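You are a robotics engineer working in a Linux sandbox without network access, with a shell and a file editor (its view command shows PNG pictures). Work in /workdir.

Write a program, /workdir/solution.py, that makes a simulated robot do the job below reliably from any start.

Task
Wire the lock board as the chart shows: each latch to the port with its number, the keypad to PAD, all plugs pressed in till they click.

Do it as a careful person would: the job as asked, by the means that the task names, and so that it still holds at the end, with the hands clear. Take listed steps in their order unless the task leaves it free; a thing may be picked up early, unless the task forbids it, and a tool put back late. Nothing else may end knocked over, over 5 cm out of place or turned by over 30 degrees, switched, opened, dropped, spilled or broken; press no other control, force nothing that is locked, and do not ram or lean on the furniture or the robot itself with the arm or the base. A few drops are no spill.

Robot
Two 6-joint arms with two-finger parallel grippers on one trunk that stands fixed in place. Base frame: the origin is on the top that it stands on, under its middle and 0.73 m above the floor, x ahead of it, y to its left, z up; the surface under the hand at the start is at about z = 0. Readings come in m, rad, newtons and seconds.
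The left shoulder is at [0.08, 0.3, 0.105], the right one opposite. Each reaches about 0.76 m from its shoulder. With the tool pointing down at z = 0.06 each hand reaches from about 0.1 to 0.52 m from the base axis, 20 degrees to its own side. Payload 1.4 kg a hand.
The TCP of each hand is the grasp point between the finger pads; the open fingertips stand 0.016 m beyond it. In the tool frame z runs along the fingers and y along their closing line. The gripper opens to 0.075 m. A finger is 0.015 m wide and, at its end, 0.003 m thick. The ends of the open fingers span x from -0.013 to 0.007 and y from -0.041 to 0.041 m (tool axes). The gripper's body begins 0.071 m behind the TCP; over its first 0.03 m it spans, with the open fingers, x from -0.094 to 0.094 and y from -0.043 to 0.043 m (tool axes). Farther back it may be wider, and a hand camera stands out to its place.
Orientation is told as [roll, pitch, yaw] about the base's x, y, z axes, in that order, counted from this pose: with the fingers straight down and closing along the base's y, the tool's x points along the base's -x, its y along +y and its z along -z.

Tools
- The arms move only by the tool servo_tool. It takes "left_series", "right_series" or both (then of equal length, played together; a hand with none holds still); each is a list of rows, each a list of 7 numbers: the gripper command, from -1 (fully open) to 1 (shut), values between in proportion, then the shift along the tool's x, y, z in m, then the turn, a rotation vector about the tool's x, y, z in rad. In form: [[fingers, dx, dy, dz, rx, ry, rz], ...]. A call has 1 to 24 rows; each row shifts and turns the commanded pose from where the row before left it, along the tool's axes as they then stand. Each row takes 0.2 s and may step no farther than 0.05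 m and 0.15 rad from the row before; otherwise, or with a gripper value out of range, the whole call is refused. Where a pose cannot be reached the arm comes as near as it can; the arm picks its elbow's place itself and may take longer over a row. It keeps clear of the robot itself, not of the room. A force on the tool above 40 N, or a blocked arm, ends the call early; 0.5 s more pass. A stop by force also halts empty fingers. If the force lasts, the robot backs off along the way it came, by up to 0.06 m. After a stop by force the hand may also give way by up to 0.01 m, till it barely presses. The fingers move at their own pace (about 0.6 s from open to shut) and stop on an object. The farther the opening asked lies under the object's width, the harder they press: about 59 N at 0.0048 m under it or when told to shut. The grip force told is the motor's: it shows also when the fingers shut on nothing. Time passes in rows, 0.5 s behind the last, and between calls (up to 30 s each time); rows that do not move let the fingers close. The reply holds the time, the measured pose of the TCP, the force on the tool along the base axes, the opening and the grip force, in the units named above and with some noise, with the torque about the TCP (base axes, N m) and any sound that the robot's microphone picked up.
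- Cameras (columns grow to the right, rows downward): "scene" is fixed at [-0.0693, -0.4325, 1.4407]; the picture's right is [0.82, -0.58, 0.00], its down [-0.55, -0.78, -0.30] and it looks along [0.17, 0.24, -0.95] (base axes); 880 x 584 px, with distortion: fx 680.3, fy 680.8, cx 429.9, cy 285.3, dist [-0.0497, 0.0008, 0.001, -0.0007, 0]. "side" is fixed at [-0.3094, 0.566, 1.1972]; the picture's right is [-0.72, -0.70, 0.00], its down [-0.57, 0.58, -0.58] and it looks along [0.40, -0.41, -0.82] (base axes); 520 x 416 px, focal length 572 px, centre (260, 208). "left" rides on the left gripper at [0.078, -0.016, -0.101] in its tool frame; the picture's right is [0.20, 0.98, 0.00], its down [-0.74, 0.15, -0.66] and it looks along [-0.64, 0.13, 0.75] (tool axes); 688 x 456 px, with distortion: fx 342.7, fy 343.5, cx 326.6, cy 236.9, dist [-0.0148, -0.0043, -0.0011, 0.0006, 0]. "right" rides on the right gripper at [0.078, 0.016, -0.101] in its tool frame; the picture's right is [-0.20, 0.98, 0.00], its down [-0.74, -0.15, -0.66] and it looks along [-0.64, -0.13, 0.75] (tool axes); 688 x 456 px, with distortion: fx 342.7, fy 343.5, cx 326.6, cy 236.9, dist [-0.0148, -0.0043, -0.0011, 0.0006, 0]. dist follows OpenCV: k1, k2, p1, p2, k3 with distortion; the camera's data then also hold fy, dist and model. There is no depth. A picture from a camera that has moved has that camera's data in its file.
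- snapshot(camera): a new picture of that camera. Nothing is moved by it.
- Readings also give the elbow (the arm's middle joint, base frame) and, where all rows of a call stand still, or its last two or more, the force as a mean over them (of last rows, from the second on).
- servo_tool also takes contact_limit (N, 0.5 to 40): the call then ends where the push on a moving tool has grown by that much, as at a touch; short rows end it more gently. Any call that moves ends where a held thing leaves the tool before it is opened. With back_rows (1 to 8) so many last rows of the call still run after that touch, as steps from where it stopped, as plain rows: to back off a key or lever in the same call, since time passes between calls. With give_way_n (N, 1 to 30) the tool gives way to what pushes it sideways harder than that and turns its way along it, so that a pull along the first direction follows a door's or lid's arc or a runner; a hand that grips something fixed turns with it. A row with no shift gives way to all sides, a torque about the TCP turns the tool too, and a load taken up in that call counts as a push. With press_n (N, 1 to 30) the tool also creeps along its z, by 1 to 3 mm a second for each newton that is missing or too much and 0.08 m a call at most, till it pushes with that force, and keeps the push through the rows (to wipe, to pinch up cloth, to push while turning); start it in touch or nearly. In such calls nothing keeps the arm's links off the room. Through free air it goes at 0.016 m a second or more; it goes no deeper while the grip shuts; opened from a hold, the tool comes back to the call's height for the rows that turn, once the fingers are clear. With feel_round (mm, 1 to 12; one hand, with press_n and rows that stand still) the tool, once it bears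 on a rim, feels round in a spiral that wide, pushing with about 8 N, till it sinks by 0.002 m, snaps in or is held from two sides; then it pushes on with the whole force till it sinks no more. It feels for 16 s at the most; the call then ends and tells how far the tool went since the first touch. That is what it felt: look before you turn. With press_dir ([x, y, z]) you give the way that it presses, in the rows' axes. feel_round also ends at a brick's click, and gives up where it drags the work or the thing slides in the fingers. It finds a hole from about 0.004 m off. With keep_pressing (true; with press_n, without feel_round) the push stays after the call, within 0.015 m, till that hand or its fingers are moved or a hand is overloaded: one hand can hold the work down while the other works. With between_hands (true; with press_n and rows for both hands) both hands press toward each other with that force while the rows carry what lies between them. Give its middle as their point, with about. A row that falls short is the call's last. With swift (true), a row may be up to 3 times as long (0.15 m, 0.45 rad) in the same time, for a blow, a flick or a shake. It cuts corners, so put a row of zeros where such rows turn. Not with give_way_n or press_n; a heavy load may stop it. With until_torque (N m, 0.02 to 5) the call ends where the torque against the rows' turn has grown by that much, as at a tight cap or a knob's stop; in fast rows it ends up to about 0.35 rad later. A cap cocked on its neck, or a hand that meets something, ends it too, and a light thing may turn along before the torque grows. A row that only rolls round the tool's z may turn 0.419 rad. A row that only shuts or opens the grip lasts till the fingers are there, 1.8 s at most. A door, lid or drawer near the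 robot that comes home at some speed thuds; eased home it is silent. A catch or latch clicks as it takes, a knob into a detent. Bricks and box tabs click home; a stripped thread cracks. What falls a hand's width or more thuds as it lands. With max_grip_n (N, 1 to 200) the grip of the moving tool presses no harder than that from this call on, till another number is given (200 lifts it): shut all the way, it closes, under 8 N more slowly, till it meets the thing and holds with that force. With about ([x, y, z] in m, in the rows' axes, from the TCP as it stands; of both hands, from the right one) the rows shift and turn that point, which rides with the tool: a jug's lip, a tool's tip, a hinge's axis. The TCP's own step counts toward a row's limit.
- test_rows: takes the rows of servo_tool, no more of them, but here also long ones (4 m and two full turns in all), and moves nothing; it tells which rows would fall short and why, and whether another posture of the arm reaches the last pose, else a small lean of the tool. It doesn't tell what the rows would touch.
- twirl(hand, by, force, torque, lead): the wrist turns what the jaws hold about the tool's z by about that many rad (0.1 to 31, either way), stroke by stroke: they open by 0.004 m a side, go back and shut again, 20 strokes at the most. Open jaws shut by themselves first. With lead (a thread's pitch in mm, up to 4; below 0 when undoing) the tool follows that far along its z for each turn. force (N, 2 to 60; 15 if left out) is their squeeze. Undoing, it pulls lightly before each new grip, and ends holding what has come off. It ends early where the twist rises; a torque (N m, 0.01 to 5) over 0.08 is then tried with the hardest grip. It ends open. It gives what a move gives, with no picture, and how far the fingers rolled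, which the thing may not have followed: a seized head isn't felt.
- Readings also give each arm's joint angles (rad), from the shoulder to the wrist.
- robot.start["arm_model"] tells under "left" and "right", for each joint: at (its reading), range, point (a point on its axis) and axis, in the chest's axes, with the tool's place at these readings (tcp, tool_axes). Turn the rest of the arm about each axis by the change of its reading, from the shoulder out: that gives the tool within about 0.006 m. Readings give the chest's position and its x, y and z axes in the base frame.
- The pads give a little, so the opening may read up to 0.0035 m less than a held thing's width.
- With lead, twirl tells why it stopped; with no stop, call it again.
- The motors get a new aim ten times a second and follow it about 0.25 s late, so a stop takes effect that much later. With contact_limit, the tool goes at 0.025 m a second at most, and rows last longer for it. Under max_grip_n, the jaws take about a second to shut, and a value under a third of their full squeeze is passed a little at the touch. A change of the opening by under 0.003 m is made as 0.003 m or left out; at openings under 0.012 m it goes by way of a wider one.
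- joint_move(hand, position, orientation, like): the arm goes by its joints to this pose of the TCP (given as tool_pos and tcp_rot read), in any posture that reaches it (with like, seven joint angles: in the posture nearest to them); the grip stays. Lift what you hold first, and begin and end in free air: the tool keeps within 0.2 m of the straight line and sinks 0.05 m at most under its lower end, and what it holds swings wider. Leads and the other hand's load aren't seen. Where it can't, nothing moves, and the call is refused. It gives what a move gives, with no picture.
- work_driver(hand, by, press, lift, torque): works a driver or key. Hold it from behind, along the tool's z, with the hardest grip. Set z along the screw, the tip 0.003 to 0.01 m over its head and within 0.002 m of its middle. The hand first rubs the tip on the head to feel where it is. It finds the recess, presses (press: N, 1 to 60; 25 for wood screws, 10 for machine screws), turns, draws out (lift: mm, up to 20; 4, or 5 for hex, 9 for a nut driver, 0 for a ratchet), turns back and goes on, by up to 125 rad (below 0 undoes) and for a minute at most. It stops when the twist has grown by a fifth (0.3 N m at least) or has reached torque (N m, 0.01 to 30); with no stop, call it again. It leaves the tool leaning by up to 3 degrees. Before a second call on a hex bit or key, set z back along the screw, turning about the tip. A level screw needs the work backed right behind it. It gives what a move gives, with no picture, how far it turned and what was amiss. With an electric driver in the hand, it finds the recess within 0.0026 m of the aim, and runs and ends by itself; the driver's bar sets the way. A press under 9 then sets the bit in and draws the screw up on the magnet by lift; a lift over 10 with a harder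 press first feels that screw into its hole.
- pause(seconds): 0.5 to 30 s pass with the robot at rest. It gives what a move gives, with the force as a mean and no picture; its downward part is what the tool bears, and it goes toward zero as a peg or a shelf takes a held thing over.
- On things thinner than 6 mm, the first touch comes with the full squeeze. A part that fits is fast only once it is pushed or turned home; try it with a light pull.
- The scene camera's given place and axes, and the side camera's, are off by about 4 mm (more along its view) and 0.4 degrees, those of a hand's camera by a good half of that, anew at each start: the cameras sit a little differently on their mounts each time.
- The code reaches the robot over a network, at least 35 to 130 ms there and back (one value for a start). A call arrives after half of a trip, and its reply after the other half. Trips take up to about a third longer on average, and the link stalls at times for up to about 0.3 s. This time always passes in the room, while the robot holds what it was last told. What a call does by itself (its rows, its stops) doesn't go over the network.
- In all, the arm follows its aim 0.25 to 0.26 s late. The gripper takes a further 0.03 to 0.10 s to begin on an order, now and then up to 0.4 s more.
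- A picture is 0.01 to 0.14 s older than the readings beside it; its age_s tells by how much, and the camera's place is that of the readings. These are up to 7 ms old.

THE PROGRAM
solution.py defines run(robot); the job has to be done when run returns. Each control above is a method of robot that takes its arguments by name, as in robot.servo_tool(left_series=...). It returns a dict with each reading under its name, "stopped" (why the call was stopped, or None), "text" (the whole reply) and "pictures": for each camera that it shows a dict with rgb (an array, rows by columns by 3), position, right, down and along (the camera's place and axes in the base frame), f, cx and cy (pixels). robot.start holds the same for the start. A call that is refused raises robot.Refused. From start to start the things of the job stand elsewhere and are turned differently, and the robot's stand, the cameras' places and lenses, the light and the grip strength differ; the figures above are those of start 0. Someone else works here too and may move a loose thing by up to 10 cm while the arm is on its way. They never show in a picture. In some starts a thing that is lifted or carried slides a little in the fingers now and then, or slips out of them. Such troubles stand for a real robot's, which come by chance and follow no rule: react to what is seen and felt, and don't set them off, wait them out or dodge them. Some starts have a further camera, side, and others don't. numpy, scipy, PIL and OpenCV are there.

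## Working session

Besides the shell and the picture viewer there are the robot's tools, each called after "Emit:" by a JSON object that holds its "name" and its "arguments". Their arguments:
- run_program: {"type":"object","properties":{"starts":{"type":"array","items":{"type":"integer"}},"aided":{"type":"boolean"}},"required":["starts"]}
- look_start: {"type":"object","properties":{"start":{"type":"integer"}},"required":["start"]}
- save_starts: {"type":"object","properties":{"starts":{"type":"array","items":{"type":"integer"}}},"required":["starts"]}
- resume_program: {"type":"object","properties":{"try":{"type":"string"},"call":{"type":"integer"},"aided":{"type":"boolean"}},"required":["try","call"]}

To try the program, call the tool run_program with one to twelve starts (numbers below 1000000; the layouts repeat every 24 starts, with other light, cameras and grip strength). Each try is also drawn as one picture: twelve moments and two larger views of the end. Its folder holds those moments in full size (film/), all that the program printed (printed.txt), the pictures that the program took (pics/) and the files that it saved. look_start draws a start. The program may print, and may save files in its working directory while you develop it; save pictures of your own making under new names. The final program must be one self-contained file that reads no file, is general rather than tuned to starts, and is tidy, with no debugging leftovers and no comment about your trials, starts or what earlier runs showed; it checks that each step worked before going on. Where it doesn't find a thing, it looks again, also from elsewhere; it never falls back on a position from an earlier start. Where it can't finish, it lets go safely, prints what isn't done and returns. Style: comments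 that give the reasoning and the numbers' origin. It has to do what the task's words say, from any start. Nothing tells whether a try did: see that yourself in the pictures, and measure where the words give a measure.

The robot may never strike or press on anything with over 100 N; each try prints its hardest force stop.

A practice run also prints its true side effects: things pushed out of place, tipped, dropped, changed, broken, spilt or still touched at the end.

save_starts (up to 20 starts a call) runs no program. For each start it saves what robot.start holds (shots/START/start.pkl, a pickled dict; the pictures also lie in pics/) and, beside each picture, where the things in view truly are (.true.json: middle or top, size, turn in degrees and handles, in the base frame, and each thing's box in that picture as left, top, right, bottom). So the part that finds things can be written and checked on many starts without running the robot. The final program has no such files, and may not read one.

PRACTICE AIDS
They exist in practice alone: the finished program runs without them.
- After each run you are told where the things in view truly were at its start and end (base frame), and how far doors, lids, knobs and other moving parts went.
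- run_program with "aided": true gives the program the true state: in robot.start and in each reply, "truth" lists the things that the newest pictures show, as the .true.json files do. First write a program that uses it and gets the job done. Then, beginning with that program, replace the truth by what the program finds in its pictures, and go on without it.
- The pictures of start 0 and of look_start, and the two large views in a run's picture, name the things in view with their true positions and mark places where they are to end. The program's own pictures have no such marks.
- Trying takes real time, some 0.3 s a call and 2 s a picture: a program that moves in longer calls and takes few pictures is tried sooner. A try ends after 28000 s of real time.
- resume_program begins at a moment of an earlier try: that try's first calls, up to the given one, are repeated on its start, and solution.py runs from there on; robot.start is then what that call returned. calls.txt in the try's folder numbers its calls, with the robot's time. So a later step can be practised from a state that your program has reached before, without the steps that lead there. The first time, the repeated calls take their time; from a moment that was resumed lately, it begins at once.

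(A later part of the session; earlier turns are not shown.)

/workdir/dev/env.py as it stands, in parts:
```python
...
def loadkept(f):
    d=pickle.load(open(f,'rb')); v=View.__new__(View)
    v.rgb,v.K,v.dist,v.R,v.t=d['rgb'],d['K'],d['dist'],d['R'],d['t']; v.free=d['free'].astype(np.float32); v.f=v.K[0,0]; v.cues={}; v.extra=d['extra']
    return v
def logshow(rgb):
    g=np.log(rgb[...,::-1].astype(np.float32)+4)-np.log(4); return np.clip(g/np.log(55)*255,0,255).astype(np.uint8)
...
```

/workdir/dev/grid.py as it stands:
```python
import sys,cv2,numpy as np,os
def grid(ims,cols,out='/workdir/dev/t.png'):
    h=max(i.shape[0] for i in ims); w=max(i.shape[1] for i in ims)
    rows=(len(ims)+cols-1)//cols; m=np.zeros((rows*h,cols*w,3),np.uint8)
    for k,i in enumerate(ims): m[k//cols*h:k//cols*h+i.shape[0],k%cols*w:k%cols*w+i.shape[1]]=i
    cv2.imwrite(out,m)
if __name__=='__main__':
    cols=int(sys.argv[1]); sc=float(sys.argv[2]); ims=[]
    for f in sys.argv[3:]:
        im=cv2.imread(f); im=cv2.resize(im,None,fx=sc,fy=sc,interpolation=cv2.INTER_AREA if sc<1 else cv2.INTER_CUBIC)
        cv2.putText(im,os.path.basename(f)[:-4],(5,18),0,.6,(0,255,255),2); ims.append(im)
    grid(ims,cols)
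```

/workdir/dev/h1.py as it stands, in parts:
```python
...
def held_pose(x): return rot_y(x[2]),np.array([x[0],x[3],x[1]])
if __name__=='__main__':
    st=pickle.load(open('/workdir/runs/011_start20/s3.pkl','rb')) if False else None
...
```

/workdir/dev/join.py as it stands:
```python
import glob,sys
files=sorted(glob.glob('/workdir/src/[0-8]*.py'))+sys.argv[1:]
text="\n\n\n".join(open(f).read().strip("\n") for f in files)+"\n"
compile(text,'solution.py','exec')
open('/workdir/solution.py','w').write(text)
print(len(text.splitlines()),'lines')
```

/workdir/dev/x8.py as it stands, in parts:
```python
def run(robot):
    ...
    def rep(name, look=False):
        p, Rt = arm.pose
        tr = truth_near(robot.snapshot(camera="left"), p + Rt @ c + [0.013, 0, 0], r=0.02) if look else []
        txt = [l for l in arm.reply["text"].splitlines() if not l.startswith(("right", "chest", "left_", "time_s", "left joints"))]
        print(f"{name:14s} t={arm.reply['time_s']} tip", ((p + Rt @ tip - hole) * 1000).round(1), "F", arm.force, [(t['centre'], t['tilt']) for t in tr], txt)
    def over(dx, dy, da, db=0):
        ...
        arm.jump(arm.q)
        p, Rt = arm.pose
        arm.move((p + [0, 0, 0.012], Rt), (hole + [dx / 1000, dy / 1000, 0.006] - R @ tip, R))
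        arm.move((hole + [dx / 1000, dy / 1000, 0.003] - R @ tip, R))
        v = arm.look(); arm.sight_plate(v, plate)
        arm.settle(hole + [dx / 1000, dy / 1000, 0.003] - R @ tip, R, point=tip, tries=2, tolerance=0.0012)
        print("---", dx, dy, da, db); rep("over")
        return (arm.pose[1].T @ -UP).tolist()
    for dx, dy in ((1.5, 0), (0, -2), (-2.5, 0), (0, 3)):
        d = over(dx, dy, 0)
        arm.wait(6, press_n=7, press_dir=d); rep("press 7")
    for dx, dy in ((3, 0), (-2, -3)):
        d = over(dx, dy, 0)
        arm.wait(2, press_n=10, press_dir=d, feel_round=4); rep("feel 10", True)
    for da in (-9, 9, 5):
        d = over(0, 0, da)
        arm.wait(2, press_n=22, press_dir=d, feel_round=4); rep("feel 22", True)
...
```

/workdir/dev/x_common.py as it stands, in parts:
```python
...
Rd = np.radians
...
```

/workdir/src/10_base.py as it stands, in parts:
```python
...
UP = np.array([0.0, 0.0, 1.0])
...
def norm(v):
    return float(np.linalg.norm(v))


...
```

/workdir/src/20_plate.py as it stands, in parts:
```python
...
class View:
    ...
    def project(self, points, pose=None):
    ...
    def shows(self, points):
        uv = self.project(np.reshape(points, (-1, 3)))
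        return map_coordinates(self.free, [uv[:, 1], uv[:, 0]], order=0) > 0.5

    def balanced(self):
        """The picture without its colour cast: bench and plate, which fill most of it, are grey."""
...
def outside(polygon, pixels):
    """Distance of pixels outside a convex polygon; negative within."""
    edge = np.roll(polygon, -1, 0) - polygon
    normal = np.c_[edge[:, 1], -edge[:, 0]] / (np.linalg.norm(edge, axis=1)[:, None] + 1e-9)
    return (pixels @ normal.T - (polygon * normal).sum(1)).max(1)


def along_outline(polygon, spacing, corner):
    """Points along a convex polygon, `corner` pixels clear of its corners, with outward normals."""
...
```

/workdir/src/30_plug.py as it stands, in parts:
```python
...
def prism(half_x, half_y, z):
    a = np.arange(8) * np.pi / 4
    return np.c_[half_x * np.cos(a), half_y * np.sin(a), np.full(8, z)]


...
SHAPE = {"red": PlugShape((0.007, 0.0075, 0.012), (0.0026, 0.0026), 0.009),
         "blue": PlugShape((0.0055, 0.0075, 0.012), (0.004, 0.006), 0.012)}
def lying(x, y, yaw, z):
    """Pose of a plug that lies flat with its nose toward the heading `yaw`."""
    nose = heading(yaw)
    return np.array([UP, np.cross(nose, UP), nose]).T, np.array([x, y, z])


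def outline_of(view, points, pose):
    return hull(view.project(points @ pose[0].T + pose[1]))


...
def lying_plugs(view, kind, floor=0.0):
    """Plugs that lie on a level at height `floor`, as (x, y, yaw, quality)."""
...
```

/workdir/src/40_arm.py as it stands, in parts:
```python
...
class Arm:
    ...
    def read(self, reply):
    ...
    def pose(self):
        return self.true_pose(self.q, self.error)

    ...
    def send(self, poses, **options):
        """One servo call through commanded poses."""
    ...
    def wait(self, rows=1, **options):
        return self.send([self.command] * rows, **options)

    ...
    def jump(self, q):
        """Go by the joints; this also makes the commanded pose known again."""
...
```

Emit:
{"name": "resume_program", "arguments": {"try": "012_start20", "call": 79, "aided": true}}

```text
start 20: the program ran to its end; ended at 197 s after 63 calls; force stops 0; side effects: lock plug4b is still touched; lock red lead4 is still touched; picture: runs/017_start20/film.png
truly, at the start (base frame, m): red lead middle [0.153, 0.327, 0.003]; red plug middle [0.149, 0.23, 0.007], turned 12.0 degrees; red plug middle [0.196, 0.24, 0.007], turned 12.0 degrees; red lead middle [0.23, -0.425, 0.003]; red plug middle [0.253, -0.331, 0.007], turned -180.0 degrees; red plug middle [0.206, -0.331, 0.007], turned 180.0 degrees; red lead middle [0.275, 0.352, 0.003]; red plug middle [0.289, 0.256, 0.007], turned 22.0 degrees; red plug middle [0.333, 0.275, 0.007], turned 22.0 degrees; red lead middle [0.296, -0.415, 0.003]; red plug middle [0.336, -0.327, 0.007], turned 170.0 degrees; red plug middle [0.288, -0.319, 0.007], turned 170.0 degrees; red lead middle [0.478, 0.37, 0.003]; red plug middle [0.432, 0.284, 0.007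], turned -14.0 degrees; red plug middle [0.479, 0.273, 0.007], turned -14.0 degrees; red lead middle [0.505, -0.447, 0.004]
truly, at the end (base frame, m): red lead middle [0.153, 0.327, 0.003]; red plug middle [0.149, 0.23, 0.007], turned 12.0 degrees; red plug middle [0.196, 0.24, 0.007], turned 12.0 degrees; red lead middle [0.23, -0.425, 0.003]; red plug middle [0.253, -0.331, 0.007], turned -180.0 degrees; red plug middle [0.206, -0.331, 0.007], turned 180.0 degrees; red lead middle [0.275, 0.352, 0.003]; red plug middle [0.289, 0.256, 0.007], turned 22.0 degrees; red plug middle [0.333, 0.275, 0.007], turned 22.0 degrees; red lead middle [0.296, -0.415, 0.003]; red plug middle [0.336, -0.327, 0.007], turned 170.0 degrees; red plug middle [0.288, -0.319, 0.007], turned 170.0 degrees; red lead middle [0.384, 0.178, 0.116]; red plug middle [0.379, 0.184, 0.02], turned -30.0 degrees; red plug middle [0.39, 0.107, 0.051], turned -25.0 degrees; red lead middle [0.505, -0.447, 0.004]
--- 1.5 0 0 0
over           t=65.4 tip [2.2 0.3 1.7] F [ 6.2 -4.7  1. ] [] []
press 7        t=67.2 tip [ 0.1  0.6 -1.9] F [ 3.6 -2.3  5.5] [] []
--- 0 -2 0 0
over           t=69.8 tip [ 0.4 -2.9  3.6] F [ 1.4 -1.   1.7] [] []
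press 7        t=71.8 tip [-0.  -3.1  0.1] F [ 1.9 -0.3  7.7] [] []
--- -2.5 0 0 0
over           t=74.4 tip [-2.9 -0.2  3.2] F [ 3.6 -3.2  0.9] [] []
press 7        t=76.4 tip [-3.6 -0.4  0.4] F [ 4.1 -2.9  5.6] [] []
--- 0 3 0 0
over           t=80.1 tip [-0.6  2.8  3.3] F [-0.7  0.5  0.7] [] []
press 7        t=81.9 tip [ 0.5  0.7 -2. ] F [ 2.2 -3.1  6.8] [] []
--- 3 0 0 0
over           t=84.5 tip [ 3.  -0.1  2.1] F [-4.2  2.1 -1.3] [] []
feel 10        t=102.3 tip [ 6.8 -3.5 -0. ] F [0.5 0.  9.1] [([0.397, 0.102, 0.041], 2)] ['the left tool went since the first touch: [0.0006, -0.0002, -0.0001]']
--- -2 -3 0 0
over           t=105.0 tip [-1.8 -3.3  1.9] F [ 2.6 -2.4  0.1] [] []
feel 10        t=122.4 tip [-1.9 -3.5 -0.2] F [ 0.4 -0.9 13.9] [([0.388, 0.102, 0.041], 1)] ['the left tool went since the first touch: [0.0003, 0.0004, 0.0]']
--- 0 0 -9 0
over           t=125.4 tip [-0.  -0.3  1.9] F [ 3.1 -4.   1.8] [] []
feel 22        t=143.2 tip [ 1.3  1.9 -3.8] F [-4.2  2.3 11.9] [([0.389, 0.102, 0.037], 8)] ['the left tool went since the first touch: [0.0003, 0.0004, -0.0008]']
--- 0 0 9 0
over           t=148.1 tip [ 1.4 -0.6  3. ] F [ 0.2  0.  -0.3] [] []
feel 22        t=165.7 tip [ 3.1 -3.7 -0.5] F [-3.9  2.6 10.3] [([0.395, 0.105, 0.04], 10)] ['the left tool went since the first touch: [0.0004, 0.0003, 0.0]']
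--- 0 0 5 0
over           t=168.5 tip [-0.   0.2  3.5] F [ 1.  -0.4  0. ] [] []
feel 22        t=186.3 tip [ 1.4  2.6 -5.7] F [-4.5 -0.9  7.6] [([0.39, 0.107, 0.035], 6)] ['the left tool went since the first touch: [-0.001, 0.0008, -0.0027]']
rest           t=187.2 tip [ 0.3  1.4 -4.7] F [-1.6  1.4 -0.9] [] []
pull           t=188.4 tip [ 0.5  1.7 -4.5] F [-1.9  0.  -0.6] [] []
pull           t=189.6 tip [ 0.3  2.1 -4.5] F [-2.9  0.9 -3.5] [] []
pull           t=190.8 tip [ 0.1  2.4 -2.3] F [-3.5  2.1 -5. ] [] []
pull           t=192.0 tip [1.2 1.7 2.4] F [-1.5  0.5 -2.2] [] []
pull           t=193.2 tip [0.6 2.3 4.2] F [ 0.   0.1 -1.4] [] []
pull           t=194.4 tip [0.2 2.3 6.3] F [-1.1  1.3 -2. ] [] []
pull           t=195.7 tip [0.7 2.1 9.1] F [-1.   0.6 -1.9] [] []
pull           t=196.9 tip [ 0.6  2.2 11.3] F [-1.4 -0.3 -2. ] [] []
```

```bash
cd /workdir; cat runs/017_start20/printed.txt | head -20 | cut -c1-400
```

```text
--- 1.5 0 0 0
over           t=65.4 tip [2.2 0.3 1.7] F [ 6.2 -4.7  1. ] [] []
press 7        t=67.2 tip [ 0.1  0.6 -1.9] F [ 3.6 -2.3  5.5] [] []
--- 0 -2 0 0
over           t=69.8 tip [ 0.4 -2.9  3.6] F [ 1.4 -1.   1.7] [] []
press 7        t=71.8 tip [-0.  -3.1  0.1] F [ 1.9 -0.3  7.7] [] []
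--- -2.5 0 0 0
over           t=74.4 tip [-2.9 -0.2  3.2] F [ 3.6 -3.2  0.9] [] []
press 7        t=76.4 tip [-3.6 -0.4  0.4] F [ 4.1 -2.9  5.6] [] []
--- 0 3 0 0
over           t=80.1 tip [-0.6  2.8  3.3] F [-0.7  0.5  0.7] [] []
press 7        t=81.9 tip [ 0.5  0.7 -2. ] F [ 2.2 -3.1  6.8] [] []
--- 3 0 0 0
over           t=84.5 tip [ 3.  -0.1  2.1] F [-4.2  2.1 -1.3] [] []
feel 10        t=102.3 tip [ 6.8 -3.5 -0. ] F [0.5 0.  9.1] [([0.397, 0.102, 0.041], 2)] ['the left tool went since the first touch: [0.0006, -0.0002, -0.0001]']
--- -2 -3 0 0
over           t=105.0 tip [-1.8 -3.3  1.9] F [ 2.6 -2.4  0.1] [] []
feel 10        t=122.4 tip [-1.9 -3.5 -0.2] F [ 0.4 -0.9 13.9] [([0.388, 0.102, 0.041], 1)] ['the left tool went since the first touch: [0.0003, 0.0004, 0.0]']
--- 0 0 -9 0
over           t=125.4 tip [-0.  -0.3  1.9] F [ 3.1 -4.   1.8] [] []
```

```bash
cd /workdir; python3 - <<'EOF'
s=open('dev/x8.py').read()
s=s[:s.index("    for dx, dy in ((1.5, 0)")]+'''
    def pull():
        arm.jump(arm.q); rep("rest")
        for k in range(10):
            p, R = arm.command
            arm.send([(p + [0, 0, 0.005], R)] * 3); rep("pull")
            if (arm.pose[0] + arm.pose[1] @ tip - hole)[2] > 0: return True
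        return False
    for da, db in ((4, 0), (-4.5, 0), (8, 0), (-8, 0)):
        d = over(0, 0, da, db)
        arm.wait(8, press_n=20, press_dir=d); rep("press 20", True)
        if "heard" not in arm.reply:
            arm.wait(8, press_n=26, press_dir=d); rep("press 26", True)
        for k in range(4):
            if "heard" in arm.reply: break
            row = [1, 0, 0, 0, 0, float(np.sign(da) * Rd(0.5)), 0]
            d = (arm.pose[1].T @ -UP).tolist()
            arm.read(robot.servo_tool(left_series=[row] * 4, press_n=20, press_dir=d, about=tip.tolist())); rep("rock", True)
        if not pull(): break
'''
open('dev/x8.py','w').write(s)
EOF
python3 dev/join.py dev/x_common.py dev/x8.py
```

```text
889 lines
```

Emit:
{"name": "resume_program", "arguments": {"try": "012_start20", "call": 79, "aided": true}}

```text
start 20: the program ran to its end; ended at 129 s after 74 calls; force stops 0; side effects: lock plug4b is still touched; lock red lead4 is still touched; picture: runs/018_start20/film.png
truly, at the start (base frame, m): red lead middle [0.153, 0.327, 0.003]; red plug middle [0.149, 0.23, 0.007], turned 12.0 degrees; red plug middle [0.196, 0.24, 0.007], turned 12.0 degrees; red lead middle [0.23, -0.425, 0.003]; red plug middle [0.253, -0.331, 0.007], turned -180.0 degrees; red plug middle [0.206, -0.331, 0.007], turned 180.0 degrees; red lead middle [0.275, 0.352, 0.003]; red plug middle [0.289, 0.256, 0.007], turned 22.0 degrees; red plug middle [0.333, 0.275, 0.007], turned 22.0 degrees; red lead middle [0.296, -0.415, 0.003]; red plug middle [0.336, -0.327, 0.007], turned 170.0 degrees; red plug middle [0.288, -0.319, 0.007], turned 170.0 degrees; red lead middle [0.478, 0.37, 0.003]; red plug middle [0.432, 0.284, 0.007], turned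 -14.0 degrees; red plug middle [0.479, 0.273, 0.007], turned -14.0 degrees; red lead middle [0.505, -0.447, 0.004]
truly, at the end (base frame, m): red lead middle [0.153, 0.327, 0.003]; red plug middle [0.149, 0.23, 0.007], turned 12.0 degrees; red plug middle [0.196, 0.24, 0.007], turned 12.0 degrees; red lead middle [0.23, -0.425, 0.003]; red plug middle [0.253, -0.331, 0.007], turned -180.0 degrees; red plug middle [0.206, -0.331, 0.007], turned 180.0 degrees; red lead middle [0.275, 0.352, 0.003]; red plug middle [0.289, 0.256, 0.007], turned 22.0 degrees; red plug middle [0.333, 0.275, 0.007], turned 22.0 degrees; red lead middle [0.296, -0.415, 0.003]; red plug middle [0.336, -0.327, 0.007], turned 170.0 degrees; red plug middle [0.288, -0.319, 0.007], turned 170.0 degrees; red lead middle [0.37, 0.143, 0.117]; red plug middle [0.379, 0.179, 0.019], turned -32.0 degrees; red plug middle [0.386, 0.099, 0.039], turned -28.0 degrees; red lead middle [0.505, -0.447, 0.004]
.106, 0.04], 13)] []
rest           t=76.8 tip [ 3.8 -3.6  0.3] F [-1.1  0.6  0. ] [] []
pull           t=78.0 tip [ 3.7 -3.3  0.5] F [-0.7  0.8 -0.7] [] []
--- 0 0 -4.5 0
over           t=82.1 tip [0.3 1.  2.7] F [ 1.1 -1.  -0.1] [] []
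press 20       t=84.3 tip [ 0.5  1.2 -5.3] F [ 1.3 -3.3 15.4] [([0.389, 0.104, 0.036], 5)] []
press 26       t=86.6 tip [  0.6   1.3 -10. ] F [-1.6 -0.7 22.3] [([0.389, 0.104, 0.032], 6)] ['heard: snap']
rest           t=87.7 tip [ 0.2  1.7 -8.1] F [-2.2  1.4  0.9] [] []
pull           t=88.9 tip [-0.1  1.4 -7.7] F [-1.   1.8 -2.6] [] []
pull           t=90.1 tip [-0.2  2.1 -7.6] F [-3.8  3.7 -4.8] [] []
pull           t=91.3 tip [-0.6  1.7 -7.2] F [-4.4  4.  -8. ] [] []
pull           t=92.5 tip [-0.6  1.7 -4.9] F [-1.9  2.9 -8.1] [] []
pull           t=93.7 tip [0.3 0.9 3.2] F [ 0.6 -0.3 -2.2] [] ['heard: pop']
--- 0 0 8 0
over           t=98.3 tip [ 2.5 -0.   3.2] F [0.  0.4 0. ] [] []
press 20       t=100.5 tip [ 4.9 -2.  -0.5] F [ 2.2 -0.4 16.3] [([0.395, 0.105, 0.041], 8)] []
press 26       t=102.8 tip [ 4.4 -2.9 -1.5] F [-0.4  1.5 23.8] [([0.395, 0.105, 0.04], 9)] []
rock           t=104.3 tip [ 4.5 -3.  -1.4] F [-2.3  2.8 21.5] [([0.395, 0.106, 0.04], 11)] []
rock           t=105.9 tip [ 4.3 -3.3 -1.6] F [-4.8  4.6 21.1] [([0.396, 0.107, 0.04], 13)] []
rock           t=107.4 tip [ 4.3 -3.  -1.7] F [-4.   3.8 20.6] [([0.396, 0.107, 0.04], 16)] []
rock           t=108.9 tip [ 4.1 -3.2 -1.5] F [-1.   3.5 22.5] [([0.397, 0.108, 0.04], 18)] []
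rest           t=109.8 tip [ 4.8 -2.4  0.7] F [ 0.5 -1.   0.1] [] []
pull           t=111.1 tip [ 3.7 -2.7  0.9] F [-3.1  1.  -2.1] [] []
--- 0 0 -8 0
over           t=115.3 tip [-0.8 -0.2  2.6] F [-0.2 -0.8  0.1] [] []
press 20       t=117.5 tip [ 0.3  0.6 -4.2] F [ 0.9 -2.9 15.7] [([0.388, 0.102, 0.037], 8)] []
press 26       t=119.8 tip [ 0.3  0.8 -5.4] F [-2.1 -2.7 23.3] [([0.388, 0.103, 0.036], 9)] []
rock           t=121.4 tip [ 0.4  1.  -5.4] F [-5.  0. 21.] [([0.388, 0.102, 0.036], 11)] []
rock           t=122.9 tip [ 0.4  0.9 -5.5] F [-5.1  0.  20.8] [([0.387, 0.102, 0.036], 13)] []
rock           t=124.4 tip [ 1.   1.1 -5.4] F [-6.  -0.3 21.8] [([0.387, 0.101, 0.036], 15)] []
rock           t=125.9 tip [ 0.6  0.9 -5.1] F [-7.1 -0.4 20.8] [([0.387, 0.1, 0.036], 18)] []
rest           t=127.0 tip [-0.3  1.1 -2.7] F [ 1.2 -0.6  0.2] [] []
pull           t=128.2 tip [-0.1  1.7 -2.5] F [-1.6  1.5  0.1] [] []
pull           t=129.4 tip [-0.6  0.8  1.1] F [-1.1  0.3 -1.8] [] []
```

```bash
cd /workdir; cat runs/018_start20/printed.txt | head -22 | cut -c1-200
```

```text
--- 0 0 4 0
over           t=65.3 tip [0.2 0.2 1.9] F [-0.8  0.4 -2. ] [] []
press 20       t=67.5 tip [ 4.3 -2.9 -0.5] F [ 1.5  0.4 13.2] [([0.394, 0.103, 0.041], 5)] []
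press 26       t=69.8 tip [ 4.2 -3.1 -1.7] F [-1.6  1.6 23.1] [([0.394, 0.104, 0.041], 6)] []
rock           t=71.3 tip [ 4.6 -2.  -1.8] F [-5.2  2.9 20.2] [([0.394, 0.104, 0.041], 7)] []
rock           t=72.8 tip [ 4.3 -2.7 -1.7] F [-4.4  3.7 20.6] [([0.394, 0.105, 0.041], 8)] []
rock           t=74.3 tip [ 4.2 -3.4 -1.7] F [-3.2  3.2 22.4] [([0.395, 0.105, 0.04], 11)] []
rock           t=75.8 tip [ 4.  -3.4 -1.8] F [-4.3  3.7 20.3] [([0.395, 0.106, 0.04], 13)] []
rest           t=76.8 tip [ 3.8 -3.6  0.3] F [-1.1  0.6  0. ] [] []
pull           t=78.0 tip [ 3.7 -3.3  0.5] F [-0.7  0.8 -0.7] [] []
--- 0 0 -4.5 0
over           t=82.1 tip [0.3 1.  2.7] F [ 1.1 -1.  -0.1] [] []
press 20       t=84.3 tip [ 0.5  1.2 -5.3] F [ 1.3 -3.3 15.4] [([0.389, 0.104, 0.036], 5)] []
press 26       t=86.6 tip [  0.6   1.3 -10. ] F [-1.6 -0.7 22.3] [([0.389, 0.104, 0.032], 6)] ['heard: snap']
rest           t=87.7 tip [ 0.2  1.7 -8.1] F [-2.2  1.4  0.9] [] []
pull           t=88.9 tip [-0.1  1.4 -7.7] F [-1.   1.8 -2.6] [] []
pull           t=90.1 tip [-0.2  2.1 -7.6] F [-3.8  3.7 -4.8] [] []
pull           t=91.3 tip [-0.6  1.7 -7.2] F [-4.4  4.  -8. ] [] []
pull           t=92.5 tip [-0.6  1.7 -4.9] F [-1.9  2.9 -8.1] [] []
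pull           t=93.7 tip [0.3 0.9 3.2] F [ 0.6 -0.3 -2.2] [] ['heard: pop']
--- 0 0 8 0
over           t=98.3 tip [ 2.5 -0.   3.2] F [0.  0.4 0. ] [] []
```

```bash
cd /workdir; cat > dev/h2.py <<'EOF'
from env import *
def share_of(rgb, kind):
    r,g,b=np.moveaxis(rgb,-1,0)
    if kind=='red': return (r-g-np.maximum(g-b-4,0))/(r+6)
    return 1.6*(b-g-0.5*np.maximum(2*g-r-b,0))/(b+6)
def edges_near(view,kind,points,normals,reach):
    steps=np.arange(-reach-2.5,reach+2.6,0.5)
    at=(points[:,None]+normals[:,None]*steps[:,None]).astype(np.float32)
    v=cv2.remap(view.balanced(),at,None,cv2.INTER_LINEAR)
    smooth=(v[:,:-2]+v[:,1:-1]+v[:,2:])/3
    a,b=smooth[:,:-8],smooth[:,8:]
    sa,sb=share_of(a,kind),share_of(b,kind)
    ok=(sb<0.2)&((sa>0.3)|((sa>0.08)&(b.sum(2)>2*a.sum(2))))
    L=np.log(v+8); steep=np.linalg.norm(L[:,3:-7]-L[:,7:-3],axis=2)
    score=steep*ok
    i=score.argmax(1); n=np.arange(len(i))
    a,b=a[n,i],b[n,i]; c=a-b
    seg=v[n[:,None],i[:,None]+np.arange(1,10)]
    inside=np.clip(((seg-b[:,None])*c[:,None]).sum(2)/((c*c).sum(1)[:,None]+1e-6),-0.2,1.2).sum(1)
    off=steps[i+1]-0.25+0.5*inside
    good=(score[n,i]>0.12)&(np.linalg.norm(c,axis=1)>10)&(np.abs(off)<reach+0.5)
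    return points+normals*off[:,None],good,np.linalg.norm(c,axis=1)
signs=np.array([[a,b,c] for a in (-1,1) for b in (-1,1) for c in (-1,1)])
def parts(s):
    hx,hy,hz,bev,r0,r1,L=s/1000
    a=np.arange(12)*np.pi/6; ring=lambda r,z:np.c_[r*np.cos(a),r*np.sin(a),np.full(12,z)]
    return np.vstack([signs*(np.array([hx,hy,hz])-bev*(1-e)) for e in np.eye(3)]),np.vstack([ring(r0,-hz),ring(r1,-hz-L)])
def measure(v,kind,s,pose,reach):
    B,S=[outline_of(v,p,pose) for p in parts(s)]
    cord=outline_of(v,np.vstack([prism(.002,.002,-.02),prism(.002,.002,-.04)]),pose)
    nose=outline_of(v,SHAPE[kind].nose,pose)
    out=[]
    for k,(o,others) in enumerate(((B,(S,nose)),(S,(B,cord)))):
        p,n=along_outline(o,1.0,0.3)
        keep=np.all([outside(t,p)>(1.5 if t is not cord else -0.2) for t in others],0)&(v.free[np.clip(p[:,1].astype(int),0,455),np.clip(p[:,0].astype(int),0,687)]>.5)
        if keep.sum()==0: out.append(np.zeros((0,2))); continue
        e,g,c=edges_near(v,kind,p[keep],n[keep],reach); out.append(e[g])
    return out
if __name__=='__main__':
    kind=sys.argv[1]
    files=sys.argv[2:]
    items=[]
    for f in files:
        v=loadkept(f)
        for x,y,yaw,q in lying_plugs(v,kind,0.0):
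            pose=lying(x,y,yaw,SHAPE[kind].half[0]); d=norm(pose[1]-v.t)
            o=outline_of(v,SHAPE[kind].body,pose)
            if q>0.55 and d<0.24 and v.shows(SHAPE[kind].body@pose[0].T+pose[1]).all(): items.append([v,np.array([x,y,yaw,SHAPE[kind].half[0]]),f,d])
    print(len(items))
    s=np.array([SHAPE[kind].half[0]*1000,7.5,12.5,0.7,3.8,2.2,12.]); s0=s.copy()
    X=np.array([it[1] for it in items])
    for reach in (4,3,2,2):
        E=[measure(it[0],kind,s,lying(*x),reach) for it,x in zip(items,X)]
        def res(p):
            s=p[:7]; X=p[7:].reshape(-1,4)*[.001,.001,.01,.001]; P=parts(s); r=[]
            for it,x,e in zip(items,X,E):
                for k in (0,1):
                    if len(e[k]): r.append(outside(outline_of(it[0],P[k],lying(*x)),e[k]))
                r.append([(x[3]-SHAPE[kind].half[0])/0.0005])
            return np.concatenate(r+[(s-s0)/3])
        o=least_squares(res,np.r_[s,(X/[.001,.001,.01,.001]).ravel()],loss='soft_l1',f_scale=0.3,max_nfev=12,diff_step=None,x_scale=1.0)
        s=o.x[:7]; X=o.x[7:].reshape(-1,4)*[.001,.001,.01,.001]
        print(s,np.median(np.abs(o.fun)),(X[:,3]*1000).round(1))
    ims=[]
    for it,x,e in list(zip(items,X,E)):
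        v=it[0]; c=v.project(lying(*x)[1]).round().astype(int); o=c-55
        pad=cv2.copyMakeBorder(v.rgb,60,60,60,60,0)
        k=3; im=cv2.resize(logshow(pad[o[1]+60:o[1]+170,o[0]+60:o[0]+170]),None,fx=k,fy=k,interpolation=cv2.INTER_CUBIC)
        for P in (*parts(s),SHAPE[kind].nose): cv2.polylines(im,[(((outline_of(v,P,lying(*x))-o+.5)*k-.5)*8).astype(np.int32)],True,(0,200,0),1,cv2.LINE_AA,3)
        ims.append((it[3],im))
    grid([i for _,i in sorted(ims,key=lambda t:t[0])[:10]],5)
EOF
cd dev; python3 h2.py red ../runs/008_start20/v0[3-7]*.pkl ../runs/009_start20/v0[12]*.pkl ../runs/015_start20/v*.pkl ../runs/012_start20/v01*.pkl
```

```text
7
[ 7.      7.485  11.8674  0.7     3.8     2.1959 11.9462] 0.6882356626604178 [7. 7. 7. 7. 7. 7. 7.]
[ 7.0073  7.492  11.9109  0.7     3.8     2.1959 11.9465] 0.7095383835210072 [7.  7.  7.  7.  7.  7.  6.9]
[ 6.9954  7.4808 11.9211  0.7008  3.8     2.1959 11.9044] 0.633942578290771 [7.  7.  7.  7.  7.  7.  6.9]
[ 6.9954  7.4808 11.9211  0.7008  3.8     2.1959 11.9044] 0.6379003524619407 [7.  7.  7.  7.  7.  7.  6.9]
```

View /workdir/dev/t.png

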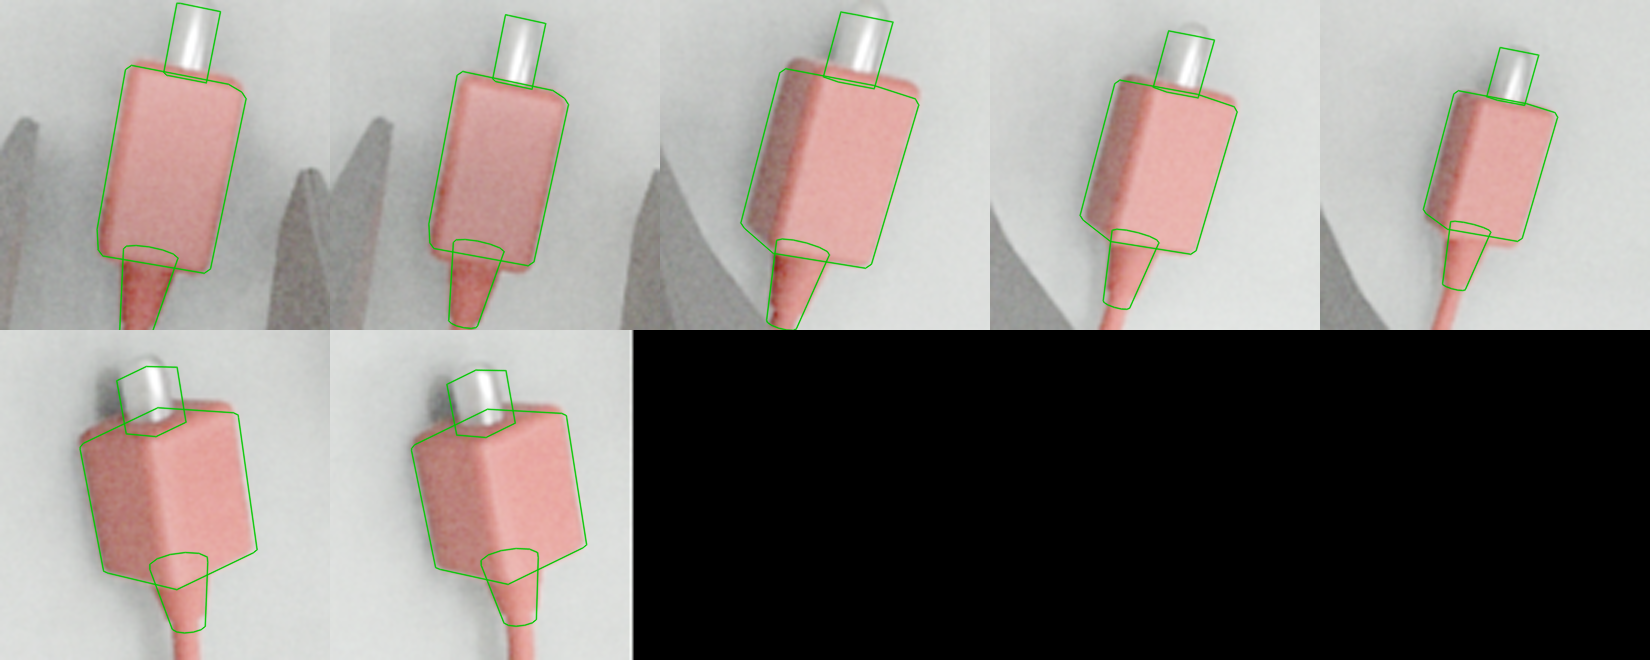

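```bash
cd /workdir; ls; ls dev src runs; wc -l src/*; cat src/10_base.py
```

```text
dev
pics
runs
shots
solution.py
src
start0
dev:
cam0.py
e1.py
e2.py
env.py
fing0.py
fitdig.py
frame.pkl
grid.py
h1.py
h2.py
join.py
kin.py
lib0.py
m0.png
m1.png
m2.png
m3.png
mont.py
mont2.py
mos.png
orth.py
orth2.py
orth3.py
plate.png
plate0.py
plug0.py
sfm.pkl
sfm.py
stack.py
t.png
t1.png
t1.py
t2.py
t3.py
t4.py
t5.py
x1.py
x2.py
x3.py
x4.py
x5.py
x6.py
x7.py
x8.py
x_common.py
z.py

runs:
002_start1
004_start2
005_start7
006_start20
007_start20
008_start20
009_start20
010_start20
011_start20
012_start20
013_start20
014_start20
015_start20
016_start20
017_start20
018_start20

src:
10_base.py
20_plate.py
30_plug.py
40_arm.py
  127 src/10_base.py
  282 src/20_plate.py
  176 src/30_plug.py
  202 src/40_arm.py
  787 total
import cv2
import numpy as np
from scipy.ndimage import map_coordinates
from scipy.optimize import least_squares
from scipy.spatial.transform import Rotation

# ---------------------------------------------------------------------------
# Rotations and the arms' kinematics
# ---------------------------------------------------------------------------

UP = np.array([0.0, 0.0, 1.0])
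TOOL_DOWN = np.diag([-1.0, 1.0, -1.0])    # tool axes at roll = pitch = yaw = 0
SIDE = {"left": 1, "right": -1}

# Joint ranges and link sizes are those of robot.start["arm_model"]; the third joint is a dummy.
Q_LOW = np.array([-2.583, -1.536, -1.0, 0.035, -1.536, 0.035, -2.059])
Q_HIGH = np.array([3.019, 2.059, 1.0, 3.054, 1.536, 3.107, 2.059])
UPPER_ARM = 0.264
FOREARM = np.array([0.245, 0.0, 0.06])
WRIST_DROP = 0.074                        # from the wrist's pitch axis to its yaw axis
WRIST_TO_TCP = np.array([0.044, 0.0, 0.1663])


def rot_x(a):
    c, s = np.cos(a), np.sin(a)
    return np.array([[1, 0, 0], [0, c, -s], [0, s, c]])


def rot_y(a):
    c, s = np.cos(a), np.sin(a)
    return np.array([[c, 0, s], [0, 1, 0], [-s, 0, c]])


def rot_z(a):
    c, s = np.cos(a), np.sin(a)
    return np.array([[c, -s, 0], [s, c, 0], [0, 0, 1]])


def rot(vector):
    return cv2.Rodrigues(np.array(vector, float))[0]


def rot_vector(R):
    return Rotation.from_matrix(R).as_rotvec()


def norm(v):
    return float(np.linalg.norm(v))


def wrap(angle):
    return (angle + np.pi) % (2 * np.pi) - np.pi


def heading(angle):
    return np.array([np.cos(angle), np.sin(angle), 0.0])


def tool_axes(facing, tilt=0.0):
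    """Fingers down, the camera's side of the hand toward the heading `facing`.

    A positive tilt swings the fingertips toward that heading and so raises the camera.
    """
    return rot_z(facing + np.pi) @ rot_y(tilt) @ TOOL_DOWN


def facing_of(R):
    return np.arctan2(R[0, 1], -R[1, 1])


def arm_base(hand):
    return np.array([0.06, 0.3 * SIDE[hand], 0.105])


def forward(hand, q):
    """TCP, tool axes and the joints' centres (shoulder, elbow, wrist pitch, wrist yaw)."""
    s = SIDE[hand]
    turn = rot_z(-s * q[0])
    fore = q[1] + q[3] - np.pi / 2
    wrist = turn @ rot_y(fore + q[4] - np.pi / 2)
    shoulder = arm_base(hand) + 0.02 * turn[:, 0]
    elbow = shoulder + turn @ rot_y(q[1])[:, 2] * UPPER_ARM
    pitch = elbow + turn @ rot_y(fore) @ FOREARM
    yaw = pitch - WRIST_DROP * wrist[:, 2]
    R = wrist @ rot_x(s * (q[5] - np.pi / 2)) @ rot_z(s * q[6]) @ TOOL_DOWN
    return yaw + R @ WRIST_TO_TCP, R, (shoulder, elbow, pitch, yaw)


def inverse(hand, p, R):
    """Joint angles (elbow up) for a pose, whatever their ranges; None if the arm is too short."""
    s = SIDE[hand]
    w = p - R @ WRIST_TO_TCP - arm_base(hand)
    azimuth = np.arctan2(w[1], w[0])
    M = rot_z(-azimuth) @ R @ TOOL_DOWN
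    pitch = np.arctan2(M[0, 2], M[2, 2])
    u = np.hypot(w[0], w[1]) + WRIST_DROP * np.sin(pitch) - 0.02
    v = w[2] + WRIST_DROP * np.cos(pitch)
    a, b, d = UPPER_ARM, norm(FOREARM), np.hypot(u, v)
    if not 0.05 < d < a + b - 0.001:
        return None
    q1 = np.arctan2(u, v) - np.arccos((a * a + d * d - b * b) / (2 * a * d))
    q3 = np.pi - np.arccos((a * a + b * b - d * d) / (2 * a * b)) + np.arctan2(FOREARM[2], FOREARM[0])
    return np.array([-s * azimuth, q1, 0.0, q3, pitch + np.pi - q1 - q3,
                     np.pi / 2 - s * np.arcsin(M[1, 2]), s * np.arctan2(M[1, 0], M[1, 1])])


def joint_margin(q):
    return -1.0 if q is None else float(np.minimum(q - Q_LOW, Q_HIGH - q).min())


def slope(function, x, step):
    """Jacobian by central differences; `step` is one number or one for each unknown."""
    step = np.broadcast_to(step, len(x))
    return np.array([(function(x + d) - function(x - d)) / (2 * h) for d, h in zip(np.diag(step), step)]).T


def robust_fit(misfit, x0, spread, scale, start=None, rounds=6):
    """Gauss-Newton fit of x, a priori x0 +- spread, in which misfits beyond `scale` fade out."""
    x = np.array(x0 if start is None else start, float)
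    spread = np.asarray(spread, float)
    for _ in range(rounds):
        e, J = misfit(x), slope(misfit, x, spread * 0.02) * spread
        w = 1 / (scale ** 2 + e ** 2)
        x += spread * np.linalg.solve(J.T @ (J * w[:, None]) + np.eye(len(x)), -J.T @ (w * e) - (x - x0) / spread)
    return x
```

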